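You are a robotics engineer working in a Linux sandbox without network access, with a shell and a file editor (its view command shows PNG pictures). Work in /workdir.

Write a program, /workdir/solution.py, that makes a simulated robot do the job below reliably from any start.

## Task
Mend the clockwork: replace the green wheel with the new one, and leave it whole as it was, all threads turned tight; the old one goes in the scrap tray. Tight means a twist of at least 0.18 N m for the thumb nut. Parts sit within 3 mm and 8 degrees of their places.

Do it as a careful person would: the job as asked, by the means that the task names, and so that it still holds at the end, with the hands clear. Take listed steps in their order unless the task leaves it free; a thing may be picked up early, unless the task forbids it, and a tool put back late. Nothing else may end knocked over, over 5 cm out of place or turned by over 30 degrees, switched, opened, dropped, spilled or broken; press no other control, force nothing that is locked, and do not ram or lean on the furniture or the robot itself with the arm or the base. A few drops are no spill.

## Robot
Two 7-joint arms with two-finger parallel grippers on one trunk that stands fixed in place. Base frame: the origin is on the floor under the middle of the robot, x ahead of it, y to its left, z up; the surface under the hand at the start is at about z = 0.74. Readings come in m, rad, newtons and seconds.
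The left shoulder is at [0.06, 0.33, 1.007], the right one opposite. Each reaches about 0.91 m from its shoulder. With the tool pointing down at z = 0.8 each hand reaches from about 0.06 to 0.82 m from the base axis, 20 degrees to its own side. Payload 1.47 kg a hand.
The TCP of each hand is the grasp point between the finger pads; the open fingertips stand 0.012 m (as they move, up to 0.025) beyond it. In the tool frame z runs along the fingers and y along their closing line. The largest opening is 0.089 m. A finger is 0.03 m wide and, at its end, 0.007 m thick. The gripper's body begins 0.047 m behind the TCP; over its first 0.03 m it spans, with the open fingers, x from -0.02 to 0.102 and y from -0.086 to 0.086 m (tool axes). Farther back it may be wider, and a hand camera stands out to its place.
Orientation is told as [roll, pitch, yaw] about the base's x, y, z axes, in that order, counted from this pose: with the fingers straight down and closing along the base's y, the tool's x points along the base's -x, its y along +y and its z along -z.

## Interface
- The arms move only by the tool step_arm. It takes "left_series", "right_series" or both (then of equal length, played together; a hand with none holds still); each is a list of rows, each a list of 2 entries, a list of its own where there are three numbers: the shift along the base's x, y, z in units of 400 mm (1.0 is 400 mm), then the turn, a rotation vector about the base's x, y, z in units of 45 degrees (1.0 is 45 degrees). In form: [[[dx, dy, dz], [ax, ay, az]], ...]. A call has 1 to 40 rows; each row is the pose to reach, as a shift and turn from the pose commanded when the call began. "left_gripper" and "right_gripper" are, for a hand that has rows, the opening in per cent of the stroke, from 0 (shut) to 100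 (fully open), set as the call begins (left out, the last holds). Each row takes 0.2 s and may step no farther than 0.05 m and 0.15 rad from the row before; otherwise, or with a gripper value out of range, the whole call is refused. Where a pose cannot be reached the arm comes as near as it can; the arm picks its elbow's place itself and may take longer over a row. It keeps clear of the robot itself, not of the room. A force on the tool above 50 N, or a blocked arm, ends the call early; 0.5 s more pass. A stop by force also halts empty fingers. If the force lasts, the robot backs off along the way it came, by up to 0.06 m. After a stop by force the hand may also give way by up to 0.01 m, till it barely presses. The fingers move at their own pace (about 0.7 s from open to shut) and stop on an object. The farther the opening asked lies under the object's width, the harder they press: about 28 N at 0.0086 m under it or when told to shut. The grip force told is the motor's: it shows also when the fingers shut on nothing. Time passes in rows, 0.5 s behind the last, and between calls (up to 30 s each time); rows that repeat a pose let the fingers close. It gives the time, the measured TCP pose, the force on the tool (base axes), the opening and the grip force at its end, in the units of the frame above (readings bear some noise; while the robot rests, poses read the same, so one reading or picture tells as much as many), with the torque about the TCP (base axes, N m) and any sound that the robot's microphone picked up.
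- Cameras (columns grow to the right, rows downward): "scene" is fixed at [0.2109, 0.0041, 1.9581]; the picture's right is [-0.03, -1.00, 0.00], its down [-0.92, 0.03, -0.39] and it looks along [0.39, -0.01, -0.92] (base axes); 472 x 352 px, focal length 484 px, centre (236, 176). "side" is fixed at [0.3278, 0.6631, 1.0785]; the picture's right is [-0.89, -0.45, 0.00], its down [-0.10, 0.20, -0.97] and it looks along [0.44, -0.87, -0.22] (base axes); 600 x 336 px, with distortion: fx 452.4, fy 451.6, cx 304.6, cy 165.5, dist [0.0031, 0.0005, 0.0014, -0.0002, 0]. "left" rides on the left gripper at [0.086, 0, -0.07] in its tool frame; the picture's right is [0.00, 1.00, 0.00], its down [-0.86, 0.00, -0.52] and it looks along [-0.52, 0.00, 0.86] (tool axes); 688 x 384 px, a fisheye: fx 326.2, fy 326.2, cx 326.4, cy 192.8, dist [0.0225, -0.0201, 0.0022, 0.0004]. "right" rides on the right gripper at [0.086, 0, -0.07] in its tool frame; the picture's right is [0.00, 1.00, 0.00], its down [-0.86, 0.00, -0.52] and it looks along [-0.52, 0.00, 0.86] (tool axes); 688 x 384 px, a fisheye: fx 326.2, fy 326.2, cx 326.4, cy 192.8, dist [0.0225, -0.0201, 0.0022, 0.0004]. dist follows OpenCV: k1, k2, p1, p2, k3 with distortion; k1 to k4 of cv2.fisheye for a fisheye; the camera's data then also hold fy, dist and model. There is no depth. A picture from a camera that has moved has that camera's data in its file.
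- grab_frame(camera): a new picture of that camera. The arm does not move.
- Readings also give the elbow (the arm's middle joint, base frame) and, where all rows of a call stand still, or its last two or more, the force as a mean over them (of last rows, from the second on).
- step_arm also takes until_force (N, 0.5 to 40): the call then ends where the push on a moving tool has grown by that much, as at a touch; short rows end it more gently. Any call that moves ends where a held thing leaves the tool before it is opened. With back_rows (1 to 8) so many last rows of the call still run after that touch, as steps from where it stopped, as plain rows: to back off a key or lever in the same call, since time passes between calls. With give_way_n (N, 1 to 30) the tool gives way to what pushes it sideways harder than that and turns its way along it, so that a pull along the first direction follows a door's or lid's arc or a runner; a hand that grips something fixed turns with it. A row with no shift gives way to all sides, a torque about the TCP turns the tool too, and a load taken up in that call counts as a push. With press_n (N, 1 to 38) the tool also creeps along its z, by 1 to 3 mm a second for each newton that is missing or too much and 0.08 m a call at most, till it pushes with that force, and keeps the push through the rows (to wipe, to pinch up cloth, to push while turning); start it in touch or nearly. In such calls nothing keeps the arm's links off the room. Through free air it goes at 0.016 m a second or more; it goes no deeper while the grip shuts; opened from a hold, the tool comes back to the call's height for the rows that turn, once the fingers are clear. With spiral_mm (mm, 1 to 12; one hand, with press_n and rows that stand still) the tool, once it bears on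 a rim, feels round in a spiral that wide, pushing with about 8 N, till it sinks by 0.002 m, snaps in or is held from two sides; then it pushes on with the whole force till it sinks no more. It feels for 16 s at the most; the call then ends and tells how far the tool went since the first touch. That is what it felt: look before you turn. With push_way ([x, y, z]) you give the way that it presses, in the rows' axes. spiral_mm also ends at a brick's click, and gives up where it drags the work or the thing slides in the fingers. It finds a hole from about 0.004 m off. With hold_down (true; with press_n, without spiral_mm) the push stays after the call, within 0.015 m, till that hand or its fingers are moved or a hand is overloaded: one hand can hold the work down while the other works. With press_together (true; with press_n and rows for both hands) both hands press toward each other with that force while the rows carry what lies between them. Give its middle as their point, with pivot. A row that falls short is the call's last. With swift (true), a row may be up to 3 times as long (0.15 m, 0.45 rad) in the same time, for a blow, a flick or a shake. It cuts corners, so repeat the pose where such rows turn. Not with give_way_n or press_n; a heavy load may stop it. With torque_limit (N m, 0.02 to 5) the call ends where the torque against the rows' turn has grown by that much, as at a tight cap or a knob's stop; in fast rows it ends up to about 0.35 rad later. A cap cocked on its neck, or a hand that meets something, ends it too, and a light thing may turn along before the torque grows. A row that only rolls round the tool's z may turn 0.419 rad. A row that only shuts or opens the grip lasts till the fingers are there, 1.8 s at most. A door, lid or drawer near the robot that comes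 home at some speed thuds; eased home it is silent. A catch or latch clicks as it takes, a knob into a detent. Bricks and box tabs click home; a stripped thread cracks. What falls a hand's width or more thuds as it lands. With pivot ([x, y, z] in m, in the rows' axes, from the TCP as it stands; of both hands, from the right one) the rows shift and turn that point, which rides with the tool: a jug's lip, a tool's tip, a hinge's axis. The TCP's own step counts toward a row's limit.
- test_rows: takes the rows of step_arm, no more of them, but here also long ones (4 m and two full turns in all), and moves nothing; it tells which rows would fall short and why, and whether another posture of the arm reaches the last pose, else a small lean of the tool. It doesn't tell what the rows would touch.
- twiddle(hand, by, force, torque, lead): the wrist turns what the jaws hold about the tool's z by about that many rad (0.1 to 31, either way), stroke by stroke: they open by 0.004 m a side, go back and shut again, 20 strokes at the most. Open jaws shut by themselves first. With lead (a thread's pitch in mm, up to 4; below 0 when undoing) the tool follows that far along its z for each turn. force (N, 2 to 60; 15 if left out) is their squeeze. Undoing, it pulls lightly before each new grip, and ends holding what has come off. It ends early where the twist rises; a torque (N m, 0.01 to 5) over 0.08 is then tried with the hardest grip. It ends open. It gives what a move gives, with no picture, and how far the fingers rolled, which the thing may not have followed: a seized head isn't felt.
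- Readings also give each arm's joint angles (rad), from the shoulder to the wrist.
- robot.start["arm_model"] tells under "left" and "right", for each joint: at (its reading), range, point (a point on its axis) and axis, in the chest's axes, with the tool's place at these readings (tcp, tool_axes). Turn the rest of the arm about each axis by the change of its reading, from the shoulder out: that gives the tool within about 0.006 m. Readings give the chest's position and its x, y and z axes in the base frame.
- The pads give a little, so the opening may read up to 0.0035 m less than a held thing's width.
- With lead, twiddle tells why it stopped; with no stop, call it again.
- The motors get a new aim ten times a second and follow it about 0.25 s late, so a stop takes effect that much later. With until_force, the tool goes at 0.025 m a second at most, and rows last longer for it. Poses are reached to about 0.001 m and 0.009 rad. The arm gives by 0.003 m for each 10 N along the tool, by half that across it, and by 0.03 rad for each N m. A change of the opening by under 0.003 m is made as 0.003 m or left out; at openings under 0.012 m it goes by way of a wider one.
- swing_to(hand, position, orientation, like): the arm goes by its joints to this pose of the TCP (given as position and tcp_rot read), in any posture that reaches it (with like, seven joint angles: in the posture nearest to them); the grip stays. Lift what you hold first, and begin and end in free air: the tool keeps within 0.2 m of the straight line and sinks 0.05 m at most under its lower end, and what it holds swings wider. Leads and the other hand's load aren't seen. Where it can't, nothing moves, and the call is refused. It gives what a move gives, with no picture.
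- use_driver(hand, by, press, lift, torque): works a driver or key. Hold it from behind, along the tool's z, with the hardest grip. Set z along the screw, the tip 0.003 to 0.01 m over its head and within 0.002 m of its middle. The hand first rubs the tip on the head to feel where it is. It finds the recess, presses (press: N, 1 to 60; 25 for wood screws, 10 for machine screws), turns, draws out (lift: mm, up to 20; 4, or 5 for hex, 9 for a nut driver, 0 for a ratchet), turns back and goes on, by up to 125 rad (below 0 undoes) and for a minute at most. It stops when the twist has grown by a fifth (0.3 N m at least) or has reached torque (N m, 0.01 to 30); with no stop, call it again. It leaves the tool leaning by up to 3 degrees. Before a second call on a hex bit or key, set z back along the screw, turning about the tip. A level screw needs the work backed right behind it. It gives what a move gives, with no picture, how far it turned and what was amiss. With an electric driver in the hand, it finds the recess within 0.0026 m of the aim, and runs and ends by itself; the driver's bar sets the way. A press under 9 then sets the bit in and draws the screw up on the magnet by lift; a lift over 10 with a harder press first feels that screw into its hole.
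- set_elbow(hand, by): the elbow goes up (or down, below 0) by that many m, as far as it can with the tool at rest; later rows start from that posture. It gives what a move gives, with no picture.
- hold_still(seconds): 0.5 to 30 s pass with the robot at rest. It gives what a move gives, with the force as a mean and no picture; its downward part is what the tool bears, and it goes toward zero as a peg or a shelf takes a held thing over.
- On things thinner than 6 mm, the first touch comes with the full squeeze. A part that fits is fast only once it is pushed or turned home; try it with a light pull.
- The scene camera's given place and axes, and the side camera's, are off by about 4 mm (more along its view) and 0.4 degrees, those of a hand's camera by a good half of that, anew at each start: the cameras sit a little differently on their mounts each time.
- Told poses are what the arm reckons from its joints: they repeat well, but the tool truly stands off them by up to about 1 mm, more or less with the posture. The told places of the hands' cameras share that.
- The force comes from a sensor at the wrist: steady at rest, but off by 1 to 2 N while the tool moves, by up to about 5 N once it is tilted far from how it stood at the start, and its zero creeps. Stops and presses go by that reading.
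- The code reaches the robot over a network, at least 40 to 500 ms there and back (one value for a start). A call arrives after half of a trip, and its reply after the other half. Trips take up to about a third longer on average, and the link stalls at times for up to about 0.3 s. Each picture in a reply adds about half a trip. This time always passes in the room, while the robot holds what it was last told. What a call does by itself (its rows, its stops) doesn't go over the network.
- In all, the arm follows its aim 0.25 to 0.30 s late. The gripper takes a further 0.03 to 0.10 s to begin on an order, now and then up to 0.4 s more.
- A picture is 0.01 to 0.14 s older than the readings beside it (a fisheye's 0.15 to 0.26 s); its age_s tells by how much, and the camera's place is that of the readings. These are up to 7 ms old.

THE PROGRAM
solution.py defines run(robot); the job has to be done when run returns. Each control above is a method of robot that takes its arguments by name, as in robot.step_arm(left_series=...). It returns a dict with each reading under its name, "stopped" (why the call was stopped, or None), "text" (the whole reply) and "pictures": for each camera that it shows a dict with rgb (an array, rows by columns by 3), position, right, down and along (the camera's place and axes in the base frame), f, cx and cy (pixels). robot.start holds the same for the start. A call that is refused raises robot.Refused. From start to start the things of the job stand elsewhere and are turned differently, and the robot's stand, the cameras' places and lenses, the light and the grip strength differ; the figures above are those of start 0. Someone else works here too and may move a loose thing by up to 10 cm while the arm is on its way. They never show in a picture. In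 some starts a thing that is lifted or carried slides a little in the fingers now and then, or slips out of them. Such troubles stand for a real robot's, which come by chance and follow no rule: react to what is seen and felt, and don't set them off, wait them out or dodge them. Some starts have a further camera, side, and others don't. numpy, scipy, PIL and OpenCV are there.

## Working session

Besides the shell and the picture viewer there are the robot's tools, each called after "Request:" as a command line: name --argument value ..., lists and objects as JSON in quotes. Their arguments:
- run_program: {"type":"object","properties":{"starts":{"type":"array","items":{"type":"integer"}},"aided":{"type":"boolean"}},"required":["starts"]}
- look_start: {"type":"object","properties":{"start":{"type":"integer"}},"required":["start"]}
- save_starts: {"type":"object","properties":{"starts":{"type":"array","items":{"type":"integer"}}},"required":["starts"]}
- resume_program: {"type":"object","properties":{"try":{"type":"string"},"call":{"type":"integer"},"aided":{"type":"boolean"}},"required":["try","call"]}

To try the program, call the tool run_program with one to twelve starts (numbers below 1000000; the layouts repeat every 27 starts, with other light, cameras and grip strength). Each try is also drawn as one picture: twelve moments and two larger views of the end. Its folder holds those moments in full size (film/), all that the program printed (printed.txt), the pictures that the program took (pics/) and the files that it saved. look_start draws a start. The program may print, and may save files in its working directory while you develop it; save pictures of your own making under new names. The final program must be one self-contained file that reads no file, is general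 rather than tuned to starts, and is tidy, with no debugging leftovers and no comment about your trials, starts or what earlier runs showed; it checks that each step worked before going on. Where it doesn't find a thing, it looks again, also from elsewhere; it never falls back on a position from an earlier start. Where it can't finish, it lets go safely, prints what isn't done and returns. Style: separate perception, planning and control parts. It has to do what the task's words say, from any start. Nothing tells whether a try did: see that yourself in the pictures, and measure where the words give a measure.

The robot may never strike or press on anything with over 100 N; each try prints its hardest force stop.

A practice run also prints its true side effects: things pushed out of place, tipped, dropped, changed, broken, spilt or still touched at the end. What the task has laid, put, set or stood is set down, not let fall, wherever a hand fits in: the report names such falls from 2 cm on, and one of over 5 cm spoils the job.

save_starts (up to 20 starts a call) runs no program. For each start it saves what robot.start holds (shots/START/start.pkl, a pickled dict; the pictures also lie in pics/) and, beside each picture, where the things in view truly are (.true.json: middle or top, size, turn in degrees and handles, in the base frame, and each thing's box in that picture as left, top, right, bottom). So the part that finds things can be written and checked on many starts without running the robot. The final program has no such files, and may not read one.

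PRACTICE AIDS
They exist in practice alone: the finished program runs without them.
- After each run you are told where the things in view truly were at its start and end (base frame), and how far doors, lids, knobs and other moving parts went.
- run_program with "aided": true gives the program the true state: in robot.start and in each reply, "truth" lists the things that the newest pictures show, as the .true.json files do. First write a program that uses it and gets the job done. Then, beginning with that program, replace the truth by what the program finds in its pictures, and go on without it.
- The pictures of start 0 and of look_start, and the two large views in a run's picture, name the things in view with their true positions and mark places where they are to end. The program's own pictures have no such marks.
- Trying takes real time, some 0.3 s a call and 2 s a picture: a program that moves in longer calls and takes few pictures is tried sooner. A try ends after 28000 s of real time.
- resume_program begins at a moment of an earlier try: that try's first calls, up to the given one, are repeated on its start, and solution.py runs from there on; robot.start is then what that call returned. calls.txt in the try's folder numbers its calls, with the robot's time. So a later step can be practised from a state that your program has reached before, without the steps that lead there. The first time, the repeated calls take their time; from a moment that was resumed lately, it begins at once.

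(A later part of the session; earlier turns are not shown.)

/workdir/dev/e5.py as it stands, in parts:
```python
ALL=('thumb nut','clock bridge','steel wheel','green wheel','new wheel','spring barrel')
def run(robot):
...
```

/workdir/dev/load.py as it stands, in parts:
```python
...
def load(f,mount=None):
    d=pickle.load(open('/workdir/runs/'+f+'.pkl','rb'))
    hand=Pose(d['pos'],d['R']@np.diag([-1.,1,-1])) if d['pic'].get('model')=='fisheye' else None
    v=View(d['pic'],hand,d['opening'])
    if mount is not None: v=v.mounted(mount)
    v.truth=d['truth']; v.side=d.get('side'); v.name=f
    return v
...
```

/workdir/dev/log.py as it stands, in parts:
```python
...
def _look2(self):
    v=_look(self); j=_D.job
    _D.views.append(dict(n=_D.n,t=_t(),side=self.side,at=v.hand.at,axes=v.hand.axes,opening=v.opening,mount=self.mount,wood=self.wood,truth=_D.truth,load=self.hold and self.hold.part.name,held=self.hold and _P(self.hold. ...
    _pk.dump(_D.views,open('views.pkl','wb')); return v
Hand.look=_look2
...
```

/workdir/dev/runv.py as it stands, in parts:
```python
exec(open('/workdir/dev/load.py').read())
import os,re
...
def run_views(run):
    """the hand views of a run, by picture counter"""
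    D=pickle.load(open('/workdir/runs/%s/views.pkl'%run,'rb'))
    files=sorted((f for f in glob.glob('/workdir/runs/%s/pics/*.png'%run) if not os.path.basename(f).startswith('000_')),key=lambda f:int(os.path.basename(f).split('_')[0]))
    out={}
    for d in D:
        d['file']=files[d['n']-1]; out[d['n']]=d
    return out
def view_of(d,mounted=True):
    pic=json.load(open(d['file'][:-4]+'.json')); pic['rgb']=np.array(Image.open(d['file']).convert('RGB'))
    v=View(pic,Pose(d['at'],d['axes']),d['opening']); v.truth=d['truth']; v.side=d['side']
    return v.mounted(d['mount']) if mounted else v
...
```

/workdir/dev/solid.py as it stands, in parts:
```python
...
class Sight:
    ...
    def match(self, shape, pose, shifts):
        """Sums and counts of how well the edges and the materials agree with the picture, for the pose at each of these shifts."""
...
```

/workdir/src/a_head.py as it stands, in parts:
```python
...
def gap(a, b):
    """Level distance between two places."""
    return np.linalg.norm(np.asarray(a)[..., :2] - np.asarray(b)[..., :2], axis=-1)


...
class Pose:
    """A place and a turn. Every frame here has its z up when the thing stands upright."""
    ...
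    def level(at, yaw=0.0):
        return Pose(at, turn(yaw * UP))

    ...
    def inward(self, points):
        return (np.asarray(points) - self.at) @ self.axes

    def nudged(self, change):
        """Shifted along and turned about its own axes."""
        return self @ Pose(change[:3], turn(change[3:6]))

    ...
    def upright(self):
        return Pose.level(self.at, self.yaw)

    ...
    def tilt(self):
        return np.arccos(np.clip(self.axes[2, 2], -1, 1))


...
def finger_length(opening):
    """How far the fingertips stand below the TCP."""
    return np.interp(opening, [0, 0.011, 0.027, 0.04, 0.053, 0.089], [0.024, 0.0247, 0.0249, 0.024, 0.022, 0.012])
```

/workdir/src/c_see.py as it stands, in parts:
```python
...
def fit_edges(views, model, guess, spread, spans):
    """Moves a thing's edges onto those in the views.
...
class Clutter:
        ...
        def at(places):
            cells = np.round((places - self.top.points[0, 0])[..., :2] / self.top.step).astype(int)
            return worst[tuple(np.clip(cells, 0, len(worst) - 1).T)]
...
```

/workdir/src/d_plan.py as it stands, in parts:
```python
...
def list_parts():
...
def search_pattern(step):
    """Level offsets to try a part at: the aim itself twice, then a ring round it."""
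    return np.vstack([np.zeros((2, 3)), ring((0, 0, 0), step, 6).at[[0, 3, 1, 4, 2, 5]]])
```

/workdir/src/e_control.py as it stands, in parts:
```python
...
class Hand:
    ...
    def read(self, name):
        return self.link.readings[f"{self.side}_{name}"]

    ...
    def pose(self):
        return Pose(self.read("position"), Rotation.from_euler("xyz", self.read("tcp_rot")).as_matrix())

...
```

```bash
cd /workdir && cat src/d_plan.py src/c_solid.py
```

```text
# ======================================================================== planning

CARRY_HEIGHT = TABLE + Clock.nut_top + 0.007
ENOUGH_SLACK = 0.015
FINGER_ROOM = 0.006


@dataclass(eq=False)
class Part:
    """A part of the job: its seat in the clock's frame, where it was last seen, and how things stand with it.

    standing: loose, upright and free for its usual grip. done: checked in its final place.
    """
    name: str
    shape: Shape
    seat: Pose
    pose: Pose = None
    seated: bool = True
    lost: bool = False
    standing: bool = False
    done: bool = False
    failed_grasps: list = field(default_factory=list)
    missed_at: list = field(default_factory=list)
    last_held_at: np.ndarray = None
    vain_searches: int = 0

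    @property
    def fallen(self):
        return not (self.lost or self.seated or self.standing or self.done)

    def note_miss(self):
        self.missed_at.append(self.pose.outward(self.shape.middle))

    def doubt_at(self, place):
        """How much less a sighting counts where the part was missed before, or far from where it was last held."""
        far = 0 if self.last_held_at is None else ramp(gap(place, self.last_held_at), 0.15, 0.4)
        return SURE * far + sum(0.03 for missed in self.missed_at if np.linalg.norm(missed - place) < 0.006)

    def distrust(self, hand):
        """The cost of a grasp for being like those that have failed."""
        return sum(0.8 for failed in self.failed_grasps
                   if np.linalg.norm(failed.at - hand.at) < 0.012 and angle_between(failed.axes, hand.axes) < 0.45)


@dataclass(eq=False)
class Hold:
    """A part between the pads, and its width there.

    gripped, pose: its pose in the hand's frame as gripped and as last seen. regular: in its usual grip.
    """
    part: Part
    width: float
    gripped: Pose
    pose: Pose
    regular: bool

    def points(self):
        return self.pose.outward(self.part.shape.solid.creases.at)


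def list_parts():
    hub = Clock.plate_top + Wheel.height
    block = Pose.level((0, Bridge.block, Clock.bridge_top - Bridge.plate), np.pi / 2)
    return (Part("left thumb nut", Nut, Pose((0, Clock.stud, Clock.nut_top))),
            Part("right thumb nut", Nut, Pose((0, -Clock.stud, Clock.nut_top))),
            Part("bridge", Bridge, block),
            Part("steel wheel", STEEL_WHEEL, Pose((0, Clock.steel_pin, hub))),
            Part("green wheel", GREEN_WHEEL, Pose((0, Clock.middle_pin, hub))),
            Part("new wheel", BRASS_WHEEL, Pose((0, Clock.middle_pin, hub)), seated=False, lost=True))


def is_on(seat, shape, pose):
    """Whether a part in this pose is over its pin or studs."""
    axis = np.vstack([shape.outline, (0, 0, -shape.height)])
    return gap(seat.outward(axis), pose.outward(axis)).max() < 0.004 and pose.tilt < 0.3 and pose.at[2] - seat.at[2] < shape.travel


def standing_pose(shape, pose):
    """The exact pose of a part that stands upright on a level floor, else None."""
    for floor in (0, Tray.floor, STAND_TOP):
        if pose.tilt < (0.15 if shape.round else 0.06) and abs(pose.at[2] - shape.height - TABLE - floor) < 0.002:
            return pose.upright().at_height(TABLE + floor + shape.height)
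    return None


class Reach:
    """What one arm can reach, from the lengths of its links."""

    def __init__(self, model, chest):
        shoulder, _, _, elbow, wrist, _, _ = np.array(model["point"])
        offset = wrist - model["tcp"]
        tool_z = np.array(model["tool_axes"])[2]
        self.shoulder = shoulder + chest
        self.length = np.linalg.norm(elbow - shoulder) + np.linalg.norm(wrist - elbow)
        self.wrist_back = abs(offset @ tool_z)
        self.wrist_aside = np.linalg.norm(np.cross(offset, tool_z))
        self.sign = np.sign(self.shoulder[1])

    def slack(self, hand):
        """How much farther the arm could stretch with the hand in this pose."""
        x, y, z = hand.inward(self.shoulder).T
        return self.length - np.hypot(np.hypot(x, y) - self.wrist_aside, z - self.wrist_back)

    def slack_over(self, place):
        return self.slack(Pose(place * (1, 1, 0) + (TABLE + 0.15) * UP))

    def outward(self, place):
        return unit((place - self.shoulder) * (1, 1, 0))

    def strain(self, hand):
        """How awkward the hand's turn is for the wrist: from 0 to 1 as a rule, endless past the end of its roll."""
        swing = (self.sign * hand.yaw) % (2 * np.pi)
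        askew = (1 + self.outward(hand.at) @ unit(hand.axes[:, 2] * (1, 1, 0))) / 2
        rolled = 0.03 * abs(swing - np.pi / 2) + 0.3 * ramp(abs(swing - 2.93), 2.35, 2.7)
        return rolled + askew * (0.5 * hand.tilt + 8 * max(hand.tilt - 0.55, 0)) if 0.25 < swing < 5.6 else np.inf

    def drawn_in(self, hand):
        """The pose, moved toward the shoulder as far as it takes to reach it."""
        while self.slack(hand) < ENOUGH_SLACK and gap(hand.at, self.shoulder) > 0.3:
            hand = hand.shifted(-0.005 * self.outward(hand.at))
        return hand

    def vantage(self, place, height, swing):
        """A pose from which the hand's camera, at that height over the table, looks down on the place."""
        axes = turn(self.sign * swing * UP)
        ahead = 0.086 - 0.33 * height
        return self.drawn_in(Pose([*(place + ahead * axes[:, 0])[:2], TABLE + height - 0.07], axes))


@dataclass(eq=False)
class Grasp:
    """The hand's pose on something of that width; on the way there, the fingers are open by room on each side."""
    hand: Pose
    width: float
    room: float = FINGER_ROOM

    FINGER = np.vstack([lattice(np.linspace(-0.015, 0.015, 9), np.linspace(0, thickness, 3), levels)
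                        for thickness, levels in ((0.007, (0, 0.004, 0.008)), (0.015, np.arange(0.012, 0.034, 0.005)),
                                                  (0.04, (0.036, 0.046, 0.058)))])
    BODY = np.vstack([lattice(np.linspace(-0.02, 0.02, 5), np.linspace(-0.086, 0.086, 17), [0.047]),
                      lattice(np.linspace(-0.102, -0.03, 8), np.linspace(-0.035, 0.035, 8), [0.047])]
                     + [ring(z * UP, 0.05, 24).at for z in np.arange(0.09, 0.22, 0.025)])

    def fingers(self, room, points=FINGER):
        finger = points + (0, self.width / 2 + room, -finger_length(self.width))
        return self.hand.outward(np.vstack([finger, finger * (1, -1, 1)]))

    def corners(self):
        """The points of the gripper that come lowest, however it leans."""
        body = [(x, side * y, 0.043) for x, y in ((0.024, 0.09), (-0.024, 0.09), (-0.106, 0.039)) for side in (1, -1)]
        return np.vstack([self.fingers(0, lattice((-0.015, 0.015), (0, 0.007 + self.room), [0])), self.hand.outward(body)])

    def clearance(self, scene, way):
        """The least distance from the gripper to the things, here and as it backs out along that way."""
        path = np.array([0, 0.01, 0.025, 0.045, 0.07])[:, None, None] * way
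        return min(scene.room(self.fingers(self.room) + path).min(), scene.room(self.hand.outward(self.BODY) + path).min() - 0.005)


def cheapest(options, extra):
    """Of pairs of cost and option, the best once an extra cost is added that is slow to work out. Gives such a pair."""
    best = (np.inf, None)
    for cost, option in sorted(options, key=lambda pair: pair[0]):
        if cost >= best[0]:
            break
        best = min(best, (cost + extra(option), option), key=lambda pair: pair[0])
    return best


def grip_for(shape, pose, yaw):
    """The hand's pose, at that yaw, for the usual grip on an upright part."""
    return Pose.level(pose.at + (finger_length(shape.width) - shape.grip_depth) * UP, yaw)


def facing(shape, pose, yaw):
    """The upright pose of a part; a round one has no yaw of its own and takes the one given."""
    return Pose.level(pose.at, yaw if shape.round else pose.yaw)


def plan_grip(reach, part, scene):
    """The hand's pose for the usual grip on a standing part, clear of other things; None where there is no room."""
    shape, pose = part.shape, part.pose

    def cramped(hand):
        room = Grasp(hand, shape.width).clearance(scene, UP)
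        return 60 * max(0.015 - room, 0) if room > 0.001 and reach.slack(hand.shifted(0.03 * UP)) > 0.003 else np.inf

    yaws = np.radians(np.arange(0, 360, 10)) if shape.round else pose.yaw + np.array([0, np.pi])
    hands = [grip_for(shape, pose, yaw) for yaw in yaws]
    return cheapest([(reach.strain(hand) + part.distrust(hand), hand) for hand in hands], cramped)[1]


def leaning_ups(pitches, rolls):
    """The upright as a hand sees it that leans by these angles; a pitch below 0 raises its camera."""
    return np.stack([np.sin(pitches) * np.cos(rolls), np.sin(rolls), np.cos(pitches) * np.cos(rolls)], -1)


def plan_righting(shape, held, grasp):
    """How the hand should lean to set its load down as near to upright as can be: the cost, and the upright in its frame."""
    x, y, z = axis = held.axes[:, 2]
    pitches, rolls = lattice(np.radians(np.arange(-55, 31, 5)), np.radians(np.arange(-40, 41, 8))).T
    ups = leaning_ups(np.r_[np.clip(np.arctan2(x, z), pitches[0], pitches[-1]), pitches],
                      np.r_[np.clip(np.arcsin(np.clip(y, -1, 1)), rolls[0], rolls[-1]), rolls])
    tilt = np.arccos(np.clip(ups @ axis, -1, 1))
    points = np.vstack([held.outward(shape.solid.creases.at[::4]), grasp.hand.inward(grasp.corners())])
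    fall = ups @ held.outward(shape.middle) - (ups @ points.T).min(1) - shape.radius
    cost = (sum(ramp(tilt, limit - 0.22, limit - 0.04) for limit in shape.tipping)
            + 0.5 * tilt + 0.25 * np.arccos(ups[:, 2]) + 70 * np.maximum(fall - 0.001, 0))
    return cost.min(), ups[cost.argmin()]


def grasps_on(shape, pose):
    """All grasps on a part with the hand no more than a little aslant, each with the cost of its being insecure."""
    for middle, way, width in shape.pinches:
        y = pose.axes @ way
        if abs(y[2]) > 0.55:
            continue
        x, lopsided = unit(np.cross(y, UP)), 0.5 * abs(y[2]) + 12 * np.linalg.norm(middle - shape.middle)
        for pitch in np.radians(np.arange(-32, 33, 8)):
            axes = np.c_[x, y, np.cross(x, y)] @ turn((0, pitch, 0))
            for aside, depth in product((0, 0.004, -0.004, 0.008, -0.008, 0.012, -0.012), (0.0025, 0.005, 0.008)):
                hand = Pose(pose.outward(middle) - axes @ (aside, 0, depth - finger_length(width)), axes)
                yield 2500 * aside ** 2 + 16000 * (0.008 - depth) ** 2 + lopsided, Grasp(hand, width)


def plan_rescue(reach, part, scene):
    """The cost and the grasp by which a fallen or hemmed-in part is best picked up and brought nearer to standing."""
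    shape, pose = part.shape, part.pose

    def risk(grasp):
        if shape.solid.distance(pose.inward(grasp.fingers(0.002))).min() < 0.001:
            return np.inf
        room = min(grasp.clearance(scene, grasp.hand.axes[:, 2]), grasp.corners()[:, 2].min() - TABLE + 0.001)
        return 250 * max(0.004 - room, 0) if room > 0.0003 else np.inf

    options = []
    for cost, grasp in grasps_on(shape, pose):
        hand = grasp.hand
        if grasp.corners()[:, 2].min() > TABLE + 0.0005 and reach.slack(backed_off(hand)) > 0.005:
            cost += reach.strain(hand) + part.distrust(hand) + plan_righting(shape, hand.inverse() @ pose, grasp)[0]
            options += [(cost, grasp), (cost + 0.25, Grasp(hand, grasp.width, 0.003))]
    if not options:
        return np.inf, None
    tips = lattice((-0.015, 0, 0.015), (0, 0.007), (0, 0.03))
    free = scene.room(np.array([grasp.fingers(grasp.room, tips) for _, grasp in options])).min(1) > 0
    return cheapest([option for option, is_free in zip(options, free) if is_free], risk)


def backed_off(hand):
    """The pose, drawn back along the fingers until they are above everything on the table."""
    return hand.shifted(hand.axes[:, 2] * max(CARRY_HEIGHT + 0.03 - hand.at[2], 0.04) / hand.axes[2, 2])


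def plan_exit(shape, pose, grasp, scene):
    """The way along which a grasped part comes free most easily."""
    points = np.vstack([pose.outward(shape.solid.creases.at), grasp.fingers(0)])
    steps = np.array([0.006, 0.012, 0.02, 0.03])[:, None, None]
    ways = [UP, grasp.hand.axes[:, 2]] + [unit(out + rise * UP) for rise in (1.5, 0.3) for out in ring(UP, 1, 12).out]
    return max(ways, key=lambda way: min(scene.room(points + steps * way).min(), 0.001) + 0.001 * way[2])


def plan_parking(hold, near, clock, reaches, clutter, scene):
    """The hand's pose for setting its load on bare table in front of the clock: close to a place, in easy reach of these arms."""
    shape, reach = hold.part.shape, reaches[0]
    grasp = Grasp(Pose(), hold.width)
    up = plan_righting(shape, hold.pose, grasp)[1]
    height = -(np.vstack([hold.points(), grasp.corners()]) @ up).min()
    spots = clock.outward(lattice(np.arange(-0.17, -0.095, 0.01), np.arange(-0.24, 0.241, 0.015), [0.01]))
    clutter_at, options = clutter.within(shape.radius + 0.018), []
    for yaw in near.yaw + np.radians(np.arange(0, 360, 15)):
        axes = turn(yaw * UP) @ leaning(up).T
        offsets = (Pose(axes=axes) @ hold.pose).outward(shape.outline + shape.middle) * (1, 1, 0)
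        places = (spots - offsets.mean(0)) * (1, 1, 0) + (TABLE + height) * UP
        points = spots[:, None] + offsets - offsets.mean(0)
        slack = np.min([other.slack_over(spots) for other in reaches] + [reach.slack(Pose(places + 0.1 * UP, axes))], axis=0)
        cost = (gap(spots, near.at) + 10 * np.maximum(clutter_at(points).max(0) - 0.035, 0) + 30 * np.maximum(0.03 - slack, 0)
                + 20 * np.maximum(0.04 + shape.radius - scene.room(points).min(1), 0) + 0.01 * abs(wrap(yaw - near.yaw))
                + 3 * np.maximum(-0.15 - clock.inward(points)[..., 0].min(1), 0))
        for k in np.argsort(cost)[:40]:
            hand = Pose(places[k], axes)
            options.append((cost[k] + 0.3 * reach.strain(hand), hand))
    return cheapest(options, lambda hand: 60 * max(0.012 - min(Grasp(hand, hold.width).clearance(scene, way)
                                                                for way in (UP, hand.axes[:, 2])), 0))[1]


def plan_scrapping(reach, tray, hold):
    """The hand's pose for standing its load in the tray; at the end of the arm's reach, on the near side and leaning a little."""
    outward = reach.outward(tray.at)
    for inset, lean in ((0, 0), (0.012, 0), (0.012, 0.07), (0.012, 0.14), (0.018, 0.22), (0.022, 0.32)):
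        foot = Pose(tray.at + Tray.floor * UP - inset * outward, turn(lean * np.cross(outward, UP)))
        pose = foot @ Pose.level(hold.part.shape.height * UP, reach.sign * np.pi / 2)
        if reach.slack(pose.shifted(0.06 * UP)) > ENOUGH_SLACK:
            break
    return pose @ hold.pose.inverse()


def search_pattern(step):
    """Level offsets to try a part at: the aim itself twice, then a ring round it."""
    return np.vstack([np.zeros((2, 3)), ring((0, 0, 0), step, 6).at[[0, 3, 1, 4, 2, 5]]])


class Sight:
    """A view prepared for matching solids: which way its edges run, and which material each pixel looks like."""

    def __init__(self, view, scene):
        self.view, self.scene = view, scene
        light = np.log(cv2.GaussianBlur(view.rgb, (0, 0), 0.8) / (view.wood * view.level) + 0.06).astype(np.float32)
        bluer, greener = light[..., 2] - light[..., :2].mean(2), light[..., 1] - light[..., 0]
        self.materials = np.stack([ramp(-bluer, 0.15, 0.45) * ramp(greener, -0.55, -0.4), ramp(greener, 0.25, 0.5),
                                   ramp(bluer, 0, 0.2) * ramp(greener, 0.45, 0.3), ramp(bluer, 0.5, 0.8)])
        layers = np.dstack([np.log(view.rgb + 0.25 * view.level), 0.7 * np.clip(bluer, -0.6, 0.6)])
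        dy, dx = np.gradient(cv2.GaussianBlur(layers, (0, 0), 1.3), axis=(0, 1))
        self.energy = (dx ** 2 + dy ** 2).sum(2)
        self.normals = (((dx + 1j * dy) ** 2).sum(2) / (self.energy + 0.0012)).astype(np.complex64)

    def spots(self, points):
        """Places in the picture as complex numbers."""
        return (self.view.project(points) @ (1, 1j)).astype(np.complex64)

    def cells(self, spots):
        return (spots.imag + 0.5).astype(np.int32) * self.energy.shape[1] + (spots.real + 0.5).astype(np.int32)

    def on_edge(self, spots, along):
        return -(self.normals.take(self.cells(spots), mode="clip") * (along.conj() / (np.abs(along) + 1e-6)) ** 2).real

    def alike(self, spots, materials):
        return 0.4 * self.materials.take(self.cells(spots) + materials * self.energy.size, mode="clip")

    def patches(self, shape, distance):
        """How much the picture round each pixel is of the part's material, with edges that no known thing explains."""
        busy = self.energy / (self.energy + 0.0012)
        for solid, pose in self.scene.things:
            known = pose.outward(solid.edges(pose.inward(self.view.camera.at)).at)
            for pixel in np.round(self.view.project(known[self.view.shows(known)])).astype(int):
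                cv2.circle(busy, pixel.tolist(), 4, 0, -1)
        return cv2.GaussianBlur(self.materials[shape.material] * busy, (0, 0), shape.radius / 2 * self.view.focal[0] / distance)

    def sweep(self, shape, pose, shifts):
        """How well edges and materials agree with the picture, for the pose at each of these small shifts."""
        eye, middle = self.view.camera.at, pose.outward(shape.middle)
        edges, (core, materials) = shape.solid.edges(pose.inward(eye))[::2], shape.solid.core
        count, spots = len(edges.at), self.spots(pose.outward(np.vstack([edges.at, core])))
        along = self.spots(pose.outward(edges.at + 0.0005 * edges.along)) - spots[:count]
        scales = (np.linalg.norm(middle - eye) / np.linalg.norm(middle + shifts - eye, axis=1)).astype(np.float32)
        spots = self.spots(middle + shifts)[:, None] + scales[:, None] * (spots - self.spots(middle))
        return self.on_edge(spots[:, :count], along).mean(1) + self.alike(spots[:, count:], materials).mean(1)

    def tally(self, shape, pose):
        """A stricter agreement for one pose, over what is in sight only, and the share that is in sight."""
        edges, (core, materials) = shape.solid.edges(pose.inward(self.view.camera.at)), shape.solid.core
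        seen, core_seen = self.sees(pose.outward(edges.at)), self.sees(pose.outward(core))
        if not (seen.any() and core_seen.any()):
            return 0.0, 0.0
        edges = edges[seen]
        spots = self.spots(pose.outward(edges.at))
        traced, _, weight = trace_edges(self.view, edges, pose, 3)
        close = (weight > 0) * np.exp(-(np.abs(traced @ (1, 1j) - spots) / 1.5) ** 2)
        on_edge = close * self.on_edge(spots, self.spots(pose.outward(edges.at + 0.0005 * edges.along)) - spots)
        return on_edge.mean() + 0.5 * self.alike(self.spots(pose.outward(core)), materials)[core_seen].mean(), seen.mean()

    def sees(self, points):
        return self.view.shows(points) & ~self.scene.hides(self.view.camera.at, points)


@dataclass(order=True)
class Sighting:
    score: float = 0.0
    pose: Pose = field(default=None, compare=False)


class Survey:
    """Several views of one spot, in which a part is looked for however it lies. doubt_at tells how unlikely a place is."""

    def __init__(self, views, scene, shape, doubt_at):
        self.views, self.scene, self.shape, self.doubt_at = views, scene, shape, doubt_at
        self.sights = [Sight(view, scene) for view in views]

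    def find(self, centre, half):
        best = Sighting()
        for place in islice(self.likely_places(centre, half), self.shape.tries):
            best = max(best, self.find_at(place))
            if best.score > self.shape.telling + SURE:
                break
        return best if best.pose is None else max(best, self.find_at(best.pose.outward(self.shape.middle)))

    def find_at(self, place):
        return max(map(self.refine, self.guesses(place)), default=Sighting())

    def refine(self, guess):
        """Fits a pose to the pictures and scores it; less where it lies inside other things or hangs in the air."""
        pose = fit_lying(self.views, self.shape, guess).pose
        agreement, share = np.array([sight.tally(self.shape, pose) for sight in self.sights]).T
        room = self.scene.distance(pose.outward(self.shape.solid.creases.at)).min()
        doubt = 60 * max(-0.0012 - room, 0) + 0.05 * ramp(room, 0.002, 0.005) + 20 * max(room - STAND_TOP - 0.002, 0)
        doubt += self.doubt_at(pose.outward(self.shape.middle))
        return Sighting(agreement @ share / (share.sum() + 0.4) - doubt, pose)

    def likely_places(self, centre, half):
        """Where a patch like the part shows in all pictures that can see the place, the clearest first."""
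        centre = np.array([*centre[:2], TABLE])
        places = centre + lattice(*[np.arange(-half, half, 0.004)] * 2, np.arange(0.005, 0.1, 0.004))
        room = self.scene.distance(places)
        places = places[(room > 0.003) & (room < self.shape.radius + STAND_TOP + 0.004)]
        total, count = 0, 0
        for sight in self.sights:
            patches = sight.patches(self.shape, np.linalg.norm(sight.view.camera.at - centre))
            seen = sight.view.shows(places)
            total, count = total + seen * np.log(patches.take(sight.cells(sight.spots(places)), mode="clip") + 0.01), count + seen
        promise = (count >= 2) * np.exp(total / np.maximum(count, 1)) * np.minimum(count, 3) / 3
        while promise.max() > 0.025:
            place = places[promise.argmax()]
            promise[np.abs(places - place).max(1) < 0.009] = 0
            yield place

    def guesses(self, place):
        """The poses with their middle near a place that agree best with the pictures, in different attitudes."""
        shape = self.shape
        shares = [sight.sees(place + 0.8 * shape.radius * directions(20)).mean() for sight in self.sights]
        witnesses = [(sight, share) for sight, share in zip(self.sights, shares) if share > 0.3]
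        if len(witnesses) < 2:
            return []
        shifts = lattice(*[np.linspace(-0.0066, 0.0066, 7 if shape.round else 4)] * 3)
        poses = [Pose(place, axes) @ Pose(-shape.middle) for axes in shape.attitudes]
        scores = np.array([sum(share * sight.sweep(shape, pose, shifts) for sight, share in witnesses) for pose in poses])
        found = []
        for k in np.argsort(-scores.max(1)):
            like = sum(poses[k].axes[:, 2] @ pose.axes[:, 2] > 0.85 for pose in found)
            if len(found) < 6 and like < (1 if shape.round else 2):
                found.append(poses[k].shifted(shifts[scores[k].argmax()]))
        return found


def find_part(views, scene, shape, seat, centre, doubt_at, hints=()):
    """The best sighting of a part: on its seat, in a pose that other views hinted at, or lying round a place."""
    survey = Survey(views, scene, shape, doubt_at)
    best = max(map(survey.refine, [*hints, *(seat.shifted(rise * UP) for rise in np.arange(0, shape.travel, 0.003))]))
    if best.score < shape.telling + SURE:
        best = max(best, survey.find(centre, 0.17))
    if best.score < shape.telling + SURE and shape is Bridge:
        best = max(best, Survey(views, scene, OverturnedBridge, doubt_at).find(centre, 0.17))
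    return best


def still_there(view, scene, shape, seen, expected):
    """Whether a pose that was fitted to one view bears out the expected one."""
    agreement, share = Sight(view, scene).tally(shape, seen)
    shift = np.linalg.norm(seen.outward(shape.middle) - expected.outward(shape.middle))
    return share < 0.15 or (agreement > shape.telling - 0.08 and shift < 0.004)
```

```bash
cd /workdir && cat dev/load.py; cat > dev/h1.py <<'EOF'
exec(open('/workdir/dev/runv.py').read())
import sys
shapes={p.name:p.shape for p in list_parts()}
def fit_held2(view,shape,guess):
    sp=(0.003, 0.0005, 0.002, 0.005, 0.012, 0.01)
    fits=[fit_edges([view],shape.edges,guess.nudged([x,0,z,0,0,0]),sp,(8,5,3,2,1.5)) for x,z in ((0,0),(0,-0.003),(0,-0.006),(0.003,-0.003),(-0.003,-0.003))]
    return fits
for run in sorted(os.listdir('/workdir/runs')):
    if not run.startswith('026'): continue
    V=run_views(run)
    txt=open('/workdir/runs/%s/printed.txt'%run).read()
    for m in re.finditer(r'v(\d+) held (.*)',txt):
        d=V[int(m[1])]; v=view_of(d); sh=shapes[d['load']]
        hand=Pose(d['at'],d['axes'])
        if hand.tilt>0.05: continue
        g=Pose(*d['held'])
        g=Pose((0,0,-(finger_length(sh.width)-sh.grip_depth)),g.upright().axes)
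        fits=fit_held2(v,sh,hand@g)
        tn={'left thumb nut':'thumb nut','right thumb nut':'thumb nut','bridge':'clock bridge'}.get(d['load'],d['load'])
        ts=[t for t in d['truth'] if t['name']==tn]
        t=min(ts,key=lambda t:gap(t['centre'],hand.at)) if ts else None
        s=[f.support for f in fits]; k=int(np.argmax(s))
        dd=lambda f:(hand.inward(f.pose.at)-g.at)*1e3
        if k!=0 and np.linalg.norm(dd(fits[k])-dd(fits[0]))>0.3 or s[0]<0.65:
            print(run,m[1],d['load'],np.round(s,2),dd(fits[0]).round(1),dd(fits[k]).round(1),t and t['centre'],t and t['tilt'])
EOF
python3 dev/h1.py
```

```text
import sys,glob,pickle,json,numpy as np,cv2
np.set_printoptions(precision=2,suppress=True,linewidth=200)
exec(''.join(open(f).read() for f in sorted(glob.glob('/workdir/src/[a-d]_*.py'))))
def load(f,mount=None):
    d=pickle.load(open('/workdir/runs/'+f+'.pkl','rb'))
    hand=Pose(d['pos'],d['R']@np.diag([-1.,1,-1])) if d['pic'].get('model')=='fisheye' else None
    v=View(d['pic'],hand,d['opening'])
    if mount is not None: v=v.mounted(mount)
    v.truth=d['truth']; v.side=d.get('side'); v.name=f
    return v
def truth(v,name): return [t for t in v.truth or [] if t['name']==name]
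def overlay(v,model,pose,scale=3,half=110):
    e=model(pose.inward(v.camera.at)); e=e[v.shows(pose.outward(e.at))]
    im=cv2.resize(v.rgb[...,::-1].astype(np.uint8),None,fx=scale,fy=scale,interpolation=cv2.INTER_CUBIC)
    for p in v.project(pose.outward(e.at)): cv2.circle(im,tuple(((p+.5)*scale).astype(int)),1,(255,255,0),-1)
    if half is None: return im
    c=(v.project(pose.at)*scale).astype(int); h=int(half*scale)
    im=cv2.copyMakeBorder(im,h,h,h,h,cv2.BORDER_CONSTANT); c=np.clip(c,0,[im.shape[1]-2*h,im.shape[0]-2*h])
    return im[c[1]:c[1]+2*h,c[0]:c[0]+2*h]
def sheet(ims,cols,name='/workdir/m1.png'):
    ims=list(ims)+[np.zeros_like(ims[0])]*(-len(ims)%cols)
    cv2.imwrite(name,np.vstack([np.hstack(ims[i:i+cols]) for i in range(0,len(ims),cols)]))
def shot_truth(s):
    T={}
    for f in glob.glob('/workdir/shots/%d/pics/*.true.json'%s):
        d=json.load(open(f))
        for t in (d if isinstance(d,list) else d.get('things',d)): T[t['name']]=t
    return T
026_start1000 23 left thumb nut [0.97 0.97 0.18 0.97 0.35] [-1.1  0.6  0.8] [-0.6  0.6  0.4] [0.545, 0.131, 0.841] 1
026_start1000 35 steel wheel [0.88 0.88 0.46 0.9  0.49] [-1.2  0.8  1.5] [-0.6  0.8  0.8] [0.534, 0.054, 0.856] 0
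026_start1000 47 new wheel [0.84 0.85 0.21 0.85 0.3 ] [-1.4  0.8  1. ] [-1.2  0.8  0.8] [0.654, 0.056, 0.839] 1
026_start1000 50 steel wheel [0.89 0.89 0.37 0.89 0.38] [-0.6  0.9  1.2] [-0.2  0.9  0.8] [0.655, 0.022, 0.839] 2
026_start1000 51 steel wheel [0.93 0.93 0.37 0.92 0.4 ] [-0.6  1.2  1.2] [-0.4  1.2  1. ] [0.656, 0.023, 0.834] 2
026_start1000 52 steel wheel [0.92 0.92 0.41 0.92 0.37] [-0.5  0.8  0.9] [-0.1  0.8  0.6] [0.655, 0.022, 0.834] 2
026_start1000 53 steel wheel [0.92 0.93 0.37 0.93 0.35] [-0.5  0.9  1.3] [-0.1  0.9  0.9] [0.656, 0.023, 0.834] 1
026_start1000 59 left thumb nut [0.94 0.95 0.24 0.96 0.17] [-1.7  1.6  1.1] [-0.9  1.6  0.4] [0.653, 0.136, 0.839] 1
026_start1000 62 right thumb nut [0.85 0.87 0.33 0.87 0.33] [ 0.2 -0.8  1.1] [ 0.9 -0.7  0.4] [0.654, -0.026, 0.839] 1
026_start1001 19 left thumb nut [0.91 0.91 0.89 0.9  0.31] [-1.8 -0.1  0.9] [-1.3 -0.1  0.4] [0.494, 0.079, 0.842] 0
026_start1001 23 right thumb nut [0.89 0.89 0.22 0.9  0.21] [-1.9  0.9  1.1] [-1.1  0.8  0.4] [0.495, -0.07, 0.843] 0
026_start1001 31 steel wheel [0.84 0.84 0.32 0.84 0.27] [-1.2  0.4  1.2] [-0.9  0.5  0.9] [0.486, 0.004, 0.855] 0
026_start1001 39 new wheel [0.75 0.76 0.29 0.77 0.27] [ 0.3 -0.5  0.4] [ 0.6 -0.5  0.1] [0.606, 0.006, 0.84] 0
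026_start1001 42 steel wheel [0.77 0.78 0.29 0.79 0.34] [-1.1  0.3  1.8] [-0.6  0.3  1.2] [0.605, -0.029, 0.84] 1
026_start1001 51 right thumb nut [0.86 0.87 0.27 0.85 0.27] [-1.5  0.4  1.2] [-0.9  0.3  0.6] [0.606, -0.076, 0.839] 1
026_start1001 52 right thumb nut [0.84 0.86 0.17 0.84 0.16] [-1.6  0.3  1.2] [-0.9  0.3  0.6] [0.605, -0.077, 0.833] 1
026_start1004 31 steel wheel [0.88 0.89 0.26 0.91 0.34] [-1.4 -0.6  1.6] [-1.  -0.6  1.1] [0.536, 0.054, 0.856] 0
026_start1004 40 green wheel [0.62 0.63 0.19 0.63 0.22] [-0.9  0.5  0.5] [-0.8  0.5  0.3] [0.711, -0.173, 0.856] 1
026_start1006 23 left thumb nut [0.95 0.95 0.32 0.95 0.35] [-1.4  0.1  1.1] [-0.7  0.1  0.5] [0.496, 0.231, 0.842] 0
026_start1006 41 bridge [0.37 0.34 0.31 0.32 0.36] [-0.4  0.5  1.5] [-0.4  0.5  1.5] [0.522, 0.212, 0.843] 173
026_start1006 58 bridge [0.28 0.12 0.13 0.14 0.15] [0.1 0.6 3.3] [0.1 0.6 3.3] [0.455, 0.128, 0.845] 90
026_start1006 65 steel wheel [0.84 0.85 0.19 0.85 0.25] [-1.1  0.2  0.2] [-0.8  0.2 -0.2] [0.474, 0.155, 0.854] 0
026_start1006 102 right thumb nut [0.91 0.91 0.36 0.9  0.29] [-0.8  0.4  1.2] [-0.4  0.4  0.7] [0.604, 0.077, 0.833] 1
026_start1007 31 left thumb nut [0.98 0.98 0.98 0.98 0.98] [-2.4 -0.3  1.1] [-1.7 -0.3  0.4] [0.595, 0.23, 0.842] 0
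026_start1007 35 right thumb nut [0.99 0.99 0.31 0.99 0.32] [-1.5  0.1  1.2] [-1.1  0.1  0.8] [0.605, -0.009, 0.842] 0
026_start1007 46 steel wheel [0.87 0.88 0.31 0.88 0.35] [-1.5 -0.4  1.2] [-0.9 -0.4  0.6] [0.576, 0.155, 0.856] 0
026_start1007 75 new wheel [0.81 0.81 0.26 0.83 0.22] [-0.5 -0.5  1.3] [-0.2 -0.5  1.1] [0.705, 0.155, 0.835] 0
026_start1007 78 steel wheel [0.87 0.87 0.33 0.88 0.29] [-0.2 -0.3  0.2] [ 0.4 -0.4 -0.3] [0.706, 0.122, 0.84] 0
026_start1007 84 left thumb nut [0.94 0.94 0.94 0.94 0.11] [-1.7 -0.7  1. ] [-1.3 -0.7  0.5] [0.705, 0.235, 0.838] 0
026_start1007 89 right thumb nut [0.92 0.93 0.23 0.93 0.35] [-1.8 -0.7  2.1] [-1.2 -0.7  1.5] [0.705, 0.076, 0.833] 0
026_start1009 27 right thumb nut [0.82 0.82 0.34 0.82 0.34] [-0.9  0.5  0.9] [-0.2  0.5  0.2] [0.545, -0.02, 0.843] 0
026_start1009 50 steel wheel [0.88 0.89 0.42 0.89 0.34] [-1.   0.1  1.5] [-0.7  0.1  1.2] [0.655, 0.021, 0.839] 1
026_start1009 60 right thumb nut [0.77 0.78 0.34 0.78 0.24] [-1.   0.3  0.9] [-0.1  0.3  0. ] [0.655, -0.026, 0.839] 1
026_start1010 23 left thumb nut [0.96 0.96 0.08 0.96 0.34] [-0.8 -0.3  0.6] [-0.3 -0.3  0.1] [0.506, 0.22, 0.842] 0
026_start1010 27 right thumb nut [0.19 0.9  0.9  0.28 0.9 ] [ 1.4 -0.6  0.3] [-1.4  0.  -4.8] [0.494, -0.019, 0.837] 0
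026_start1010 35 steel wheel [0.9  0.9  0.25 0.9  0.25] [-0.5 -0.1  1.2] [-0.3 -0.1  1. ] [0.455, 0.056, 0.856] 1
026_start1010 52 left thumb nut [0.9  0.9  0.92 0.92 0.13] [-1.6  0.1  1. ] [-0.8  0.1  0.3] [0.605, 0.136, 0.839] 0
026_start1010 54 left thumb nut [0.9  0.9  0.18 0.89 0.12] [-1.2 -0.2  1. ] [-0.9 -0.2  0.6] [0.605, 0.136, 0.834] 0
026_start1010 55 left thumb nut [0.92 0.92 0.13 0.92 0.32] [-1.3 -0.1  1. ] [-0.8 -0.1  0.5] [0.606, 0.137, 0.833] 0
026_start1010 58 right thumb nut [0.78 0.78 0.42 0.78 0.36] [-0.8  0.5  1.2] [-0.1  0.5  0.4] [0.605, -0.026, 0.838] 0
```

```bash
cd /workdir && cat > dev/h2.py <<'EOF'
import re,glob,collections,numpy as np
cnt=collections.defaultdict(list)
for f in sorted(glob.glob('runs/0[12][0369]_*/printed.txt')):
    if int(f[5:8])<16: continue
    txt=open(f).read()
    for blk in re.split(r'\n(?=[^\n]* == )',txt):
        m=re.match(r'[^\n]* == fit the (.*)',blk)
        if not m: continue
        n=len(re.findall(r' held ',blk))
        nm='nut' if 'nut' in m[1] else m[1]
        if 'spot' in blk: n-=1
        cnt[nm].append(n)
        if n>=5: print(f,m[1],n)
for k,v in cnt.items(): print(k,sorted(collections.Counter(v).items()))
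EOF
python3 dev/h2.py; sed -n '/== fit the left thumb nut/,/rise/p' runs/026_start1010/printed.txt | cut -c1-200;  sed -n '/== fit the steel/,/rise/p' runs/026_start1000/printed.txt | cut -c1-200
```

```text
runs/019_start1/printed.txt right thumb nut 5
runs/019_start3/printed.txt left thumb nut 6
runs/019_start5/printed.txt left thumb nut 6
runs/019_start7/printed.txt right thumb nut 6
runs/020_start10/printed.txt right thumb nut 5
runs/020_start13/printed.txt right thumb nut 5
runs/020_start20/printed.txt bridge 6
runs/026_start1006/printed.txt right thumb nut 6
new wheel [(0, 10), (1, 20), (2, 3), (4, 2)]
steel wheel [(0, 11), (1, 17), (2, 3), (4, 2)]
bridge [(0, 7), (1, 24), (2, 1), (6, 1)]
nut [(0, 10), (1, 21), (2, 12), (4, 12), (5, 3), (6, 4)]
 676.4 #372 == fit the left thumb nut
 680.4 #375   v51 confirm True agree 1.02 share 1.00 [ 0.   -0.12  0.06] T[0.506, 0.221, 0.747] y11 tilt0
 690.3 #381   grip left left thumb nut [506.2 220.2 768.2] op 0.0256 gf 27.9 F [0.0, 0.4, 0.1] j 
 701.0 #386   v52 held [ -1.57   0.13 -12.09] d [-1.57  0.13  0.99] [ 0.04 -3.18  0.  ] tilt0 q0.90 [604.7  134.08 840.51] T[0.605, 0.136, 0.839] y10 tilt0
 701.0 #386   v52 clock [ 0.02 -0.12 -0.05] 1.0 q0.93
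 707.5 #391   feel l to 847.6 got 851.5 True xy err [ 0.09 -0.5 ] F [-0.6, -0.1, -0.5] M [-0.07, -0.01, 0.02]
 709.0 #393   v53 held [ -1.29  -0.18 -12.03] d [-1.29 -0.18  1.05] [-0.21 -3.22 -0.  ] tilt0 q0.91 [606.   135.18 834.97] T[0.606, 0.137, 0.834] y11 tilt0
 709.0 #393   v53 clock [ 0.45 -0.1   0.07] 1.0 q0.99
 712.2 #395   feel l to 847.6 got 851.0 True xy err [-0.03 -0.14] F [-0.5, 0.2, -0.9] M [-0.05, -0.03, 0.0]
 713.7 #397   v54 held [ -1.24  -0.2  -12.07] d [-1.24 -0.2   1.01] [-0.21 -2.77 -0.  ] tilt0 q0.90 [605.82 134.92 834.83] T[0.605, 0.136, 0.834] y11 tilt0
 713.7 #397   v54 clock [ 0.46 -0.09  0.08] 1.0 q0.97
 718.0 #400   feel l to 847.7 got 852.3 True xy err [0.4  0.05] F [-0.2, 0.2, -0.2] M [-0.06, -0.05, 0.0]
 719.4 #402   v55 held [ -1.35  -0.08 -12.05] d [-1.35 -0.08  1.03] [-0.13 -3.93 -0.  ] tilt0 q0.92 [606.72 135.4  834.45] T[0.606, 0.137, 0.833] y11 tilt0
 719.4 #402   v55 clock [ 0.33 -0.2  -0.1 ] 0.8 q0.96
 726.6 #407   feel l to 847.5 got 847.3 True xy err [ 0.36 -0.26] F [-0.5, 0.4, -1.4] M [-0.07, -0.03, 0.01]
 728.1 #408   feel l to 844.0 got 847.3 True xy err [ 0.36 -0.26] F [-0.3, 0.3, -0.6] M [-0.06, -0.04, -0.02]
 827.0 #444    stop: twiddle the twist at the wrist rose to the torque asked for
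 827.0 #444   twist True z 841.3  {'fingers rolled': 0.175, 'strokes': 2}
 832.9 #449   v56 clock [ 0.18  0.24 -0.08] 0.6 q0.93
 832.9 #449   v56 rise 0.85 q0.92
 583.0 #314 == fit the steel wheel
 586.2 #317   v49 confirm True agree 0.54 share 1.00 [-0.12 -0.    0.15] T[0.536, 0.056, 0.76] y-90 tilt0
 599.4 #327   grip left steel wheel [534.2  55.6 797. ] op 0.014 gf 28.2 F [0.0, 0.0, 0.0] j 
 609.9 #332   v50 held [ -0.55   0.93 -14.73] d [-0.55  0.93  1.21] [-0.13 -2.08 -0.  ] tilt0 q0.89 [652.98  21.09 840.37] T[0.655, 0.022, 0.839] y-90 tilt2
 609.9 #332   v50 clock [-0.27  0.35 -0.25] -0.8 q0.98
 612.6 #334   feel l to 864.0 got 870.4 True xy err [0.26 0.19] F [0.3, -0.1, 0.1] M [0.01, 0.0, 0.0]
 613.9 #336   v51 held [ -0.62   1.16 -14.74] d [-0.62  1.16  1.19] [-0.11 -2.32 -0.  ] tilt0 q0.93 [653.84  21.63 835.16] T[0.656, 0.023, 0.834] y-90 tilt2
 613.9 #336   v51 clock [-0.48  0.17 -0.17] -0.5 q0.91
 619.8 #341   feel l to 864.1 got 865.8 True xy err [-0.78 -0.3 ] F [-0.5, -0.7, -0.6] M [0.0, 0.04, 0.01]
 621.2 #343   v52 held [ -0.46   0.77 -14.99] d [-0.46  0.77  0.95] [ 0.01 -0.64  0.  ] tilt0 q0.92 [654.    21.8  835.31] T[0.655, 0.022, 0.834] y-90 tilt2
 621.2 #343   v52 clock [-0.41  0.64 -0.58] -1.3 q0.94
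 626.7 #348   feel l to 863.9 got 870.3 True xy err [0.48 0.16] F [0.1, -0.2, 0.1] M [0.02, -0.02, 0.0]
 628.0 #350   v53 held [ -0.45   0.85 -14.67] d [-0.45  0.85  1.27] [ 0.08  0.43 -0.  ] tilt0 q0.92 [654.85  22.27 835.13] T[0.656, 0.023, 0.834] y-90 tilt1
 628.0 #350   v53 clock [-0.14  0.27 -0.26] -1.2 q0.89
 634.3 #355   feel l to 863.9 got 863.1 False xy err [ 0.19 -0.44] F [0.0, -0.1, -0.6] M [0.02, -0.01, 0.01]
 640.0 #357   feel l to 818.4 got 822.9 True xy err [ 0.29 -0.74] F [0.0, -0.4, 0.3] M [0.06, -0.05, 0.0]
 644.5 #361   v54 clock [-0.33  0.6  -0.48] -0.7 q0.93
 644.5 #361   v54 rise 0.80 q0.84
```

```bash
cd /workdir && cat > dev/h3.py <<'EOF'
exec(open('/workdir/dev/load.py').read())
import re,collections
seats={p.name:p.seat for p in list_parts()}
R=collections.defaultdict(list)
num=lambda s:np.array(s.replace(',',' ').split(),float)
for f in sorted(glob.glob('runs/0[12][0369]_*/printed.txt')):
    if int(f[5:8])<16: continue
    V={d['n']:d for d in pickle.load(open(f[:-11]+'views.pkl','rb'))}
    txt=open(f).read()
    for blk in re.split(r'\n(?=[^\n]* == )',txt):
        m=re.match(r'[^\n]* == fit the (.*)',blk)
        if not m or m[1]=='bridge': continue
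        name=m[1]
        for k,mm in enumerate(re.finditer(r'v(\d+) held \[([^\]]*)\] d \[([^\]]*)\] \[([^\]]*)\] tilt(\d+) q([\d.]+) \[([^\]]*)\] T\[([^\]]*)\].*\n.*v\d+ clock \[([^\]]*)\] (\S+).*\n.*feel . to ([\d.]+) got ([\d.]+) \w+ xy err \[([^\]]*)\]',blk)):
            d=V[int(mm[1])]; hand=Pose(d['at'],d['axes']); c=Pose(*d['clock'])
            c=Pose.level(c.at+num(mm[9])/1e3,c.yaw+float(mm[10])/1e3)
            es=(c@seats[name]).at*1e3
            tb=[t for t in d['truth'] if t['name']=='spring barrel']
            if not tb: continue
            ts=np.array(tb[0]['centre'])*1e3+(0,-38+seats[name].at[1]*1e3,0)
            en=num(mm[7]); tn=num(mm[8])*1e3
            miss=((tn-en)-(ts-es))*(1,1,0)
            ok=float(mm[12])<float(mm[11])+1.5
            off=np.r_[search_pattern(0.9)[min(k,7)][:2]+num(mm[13]),0]
            R['nut' if 'nut' in name else name].append((k,*(miss@hand.axes)[:2],*num(mm[3]),ok,*(off@hand.axes)[:2],1 if d['side']=='left' else -1))
for n,r in R.items():
    r=np.array(r,float); f=r[r[:,0]==0]
    print(n,len(f),'miss',f[:,1:3].mean(0),f[:,1:3].std(0),'d',f[:,3:6].mean(0),f[:,3:6].std(0))
    for s in (1,-1):
        g=f[f[:,9]==s]
        if len(g): print('  side',s,len(g),g[:,1:3].mean(0),g[:,1:3].std(0),g[:,3:6].mean(0))
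    print('  slope miss_x on dz,dx',np.linalg.lstsq(np.c_[f[:,5],f[:,3],np.ones(len(f))],f[:,1],rcond=None)[0])
    print('  ok offs',r[r[:,6]==1][:,7:9].mean(0),'fail offs',r[r[:,6]==0][:,7:9].mean(0))
pickle.dump(dict(R),open('/tmp/R.pkl','wb'))
EOF
python3 dev/h3.py
```

```text
new wheel 7 miss [ 0.71 -0.19] [0.19 0.21] d [-0.85 -0.05  1.2 ] [0.65 0.47 0.48]
  side 1 7 [ 0.71 -0.19] [0.19 0.21] [-0.85 -0.05  1.2 ]
  slope miss_x on dz,dx [ 0.04 -0.18  0.5 ]
  ok offs [-0.27  0.22] fail offs [-0.39 -0.09]
steel wheel 7 miss [ 1.09 -0.37] [0.23 0.42] d [-0.82  0.01  1.09] [0.36 0.44 0.46]
  side 1 6 [ 1.05 -0.41] [0.23 0.44] [-0.77 -0.04  0.97]
  side -1 1 [ 1.32 -0.14] [0. 0.] [-1.12  0.3   1.76]
  slope miss_x on dz,dx [0.5  0.24 0.74]
  ok offs [-0.33  0.2 ] fail offs [ 0.17 -0.25]
nut 14 miss [ 1.05 -0.01] [0.37 0.64] d [-1.23  0.08  1.17] [0.5  0.6  0.51]
  side 1 9 [ 1.16 -0.08] [0.3  0.63] [-1.46  0.02  1.35]
  side -1 5 [0.84 0.13] [0.4  0.63] [-0.81  0.2   0.85]
  slope miss_x on dz,dx [ 0.14 -0.46  0.33]
  ok offs [-0.6   0.08] fail offs [ 0.06 -0.21]
```

```bash
cd /workdir && sed -n '/== fit the left thumb nut/,/rise/p' runs/020_start10/printed.txt | cut -c1-200 | head -12; ls runs/020_start10 runs/019_start3; python3 - <<'EOF'
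import pickle,numpy as np
R=pickle.load(open('/tmp/R.pkl','rb'))
r=np.vstack([np.array(v,float) for v in R.values()]); f=r[r[:,0]==0]
print(len(f),np.polyfit(f[:,4],f[:,2],1),np.corrcoef(f[:,4],f[:,2])[0,1])
print(np.polyfit(f[:,3],f[:,1],1),np.corrcoef(f[:,3],f[:,1])[0,1])
EOF
```

```text
 792.4 #475 == fit the left thumb nut
 796.2 #478   v77 confirm True agree 1.10 share 1.00 [-0.22 -0.09  0.05] T[0.547, 0.132, 0.747] y38 tilt0
 808.2 #488   grip left left thumb nut [547.5 131.4 768.4] op 0.026 gf 27.7 F [0.8, 1.0, 0.0] j 
 815.2 #493   v78 held [ -1.48  -0.3  -12.63] d [-1.48 -0.3   0.45] [-0.3  -3.09 -0.  ] tilt0 q0.92 n75 [656.72 133.78 839.16] T[0.656, 0.135, 0.838] y88 tilt0
 815.2 #493   v78 clock [-0.43 -0.46 -0.45] 0.6 q0.99 n75
 820.5 #498   feel l to 847.7 got 851.1 True xy err [ 0.03 -0.47] F [0.7, 1.0, -0.2] M [-0.15, 0.1, -0.02]
 821.8 #500   v79 held [ -1.62  -0.26 -12.33] d [-1.62 -0.26  0.75] [-0.1 -3.9 -0. ] tilt0 q0.86 n75 [655.91 135.35 834.37] T[0.656, 0.136, 0.833] y88 tilt1
 821.8 #500   v79 clock [-0.42 -0.34 -0.43] 0.5 q0.99 n73
 827.1 #505   feel l to 847.4 got 852.2 True xy err [0.07 0.46] F [1.2, 1.1, 0.3] M [-0.16, 0.13, -0.02]
 828.4 #507   v80 held [ -1.31  -0.42 -12.68] d [-1.31 -0.42  0.4 ] [-0.2  -3.81 -0.  ] tilt0 q0.88 n75 [655.99 136.76 834.12] T[0.656, 0.137, 0.833] y88 tilt1
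 828.4 #507   v80 clock [-0.5  -0.17 -0.44] 0.6 q0.99 n72
 833.7 #512   feel l to 847.8 got 852.5 True xy err [0.94 0.25] F [0.8, 1.2, -0.1] M [-0.19, 0.11, -0.01]
runs/019_start3:
calls.txt
film.png
printed.txt
solution.py
views.pkl

runs/020_start10:
calls.txt
film.png
printed.txt
solution.py
views.pkl
28 [ 0.55582116 -0.15924877] 0.5599814894210612
[-0.33670901  0.62374377] -0.5484734143849747
```

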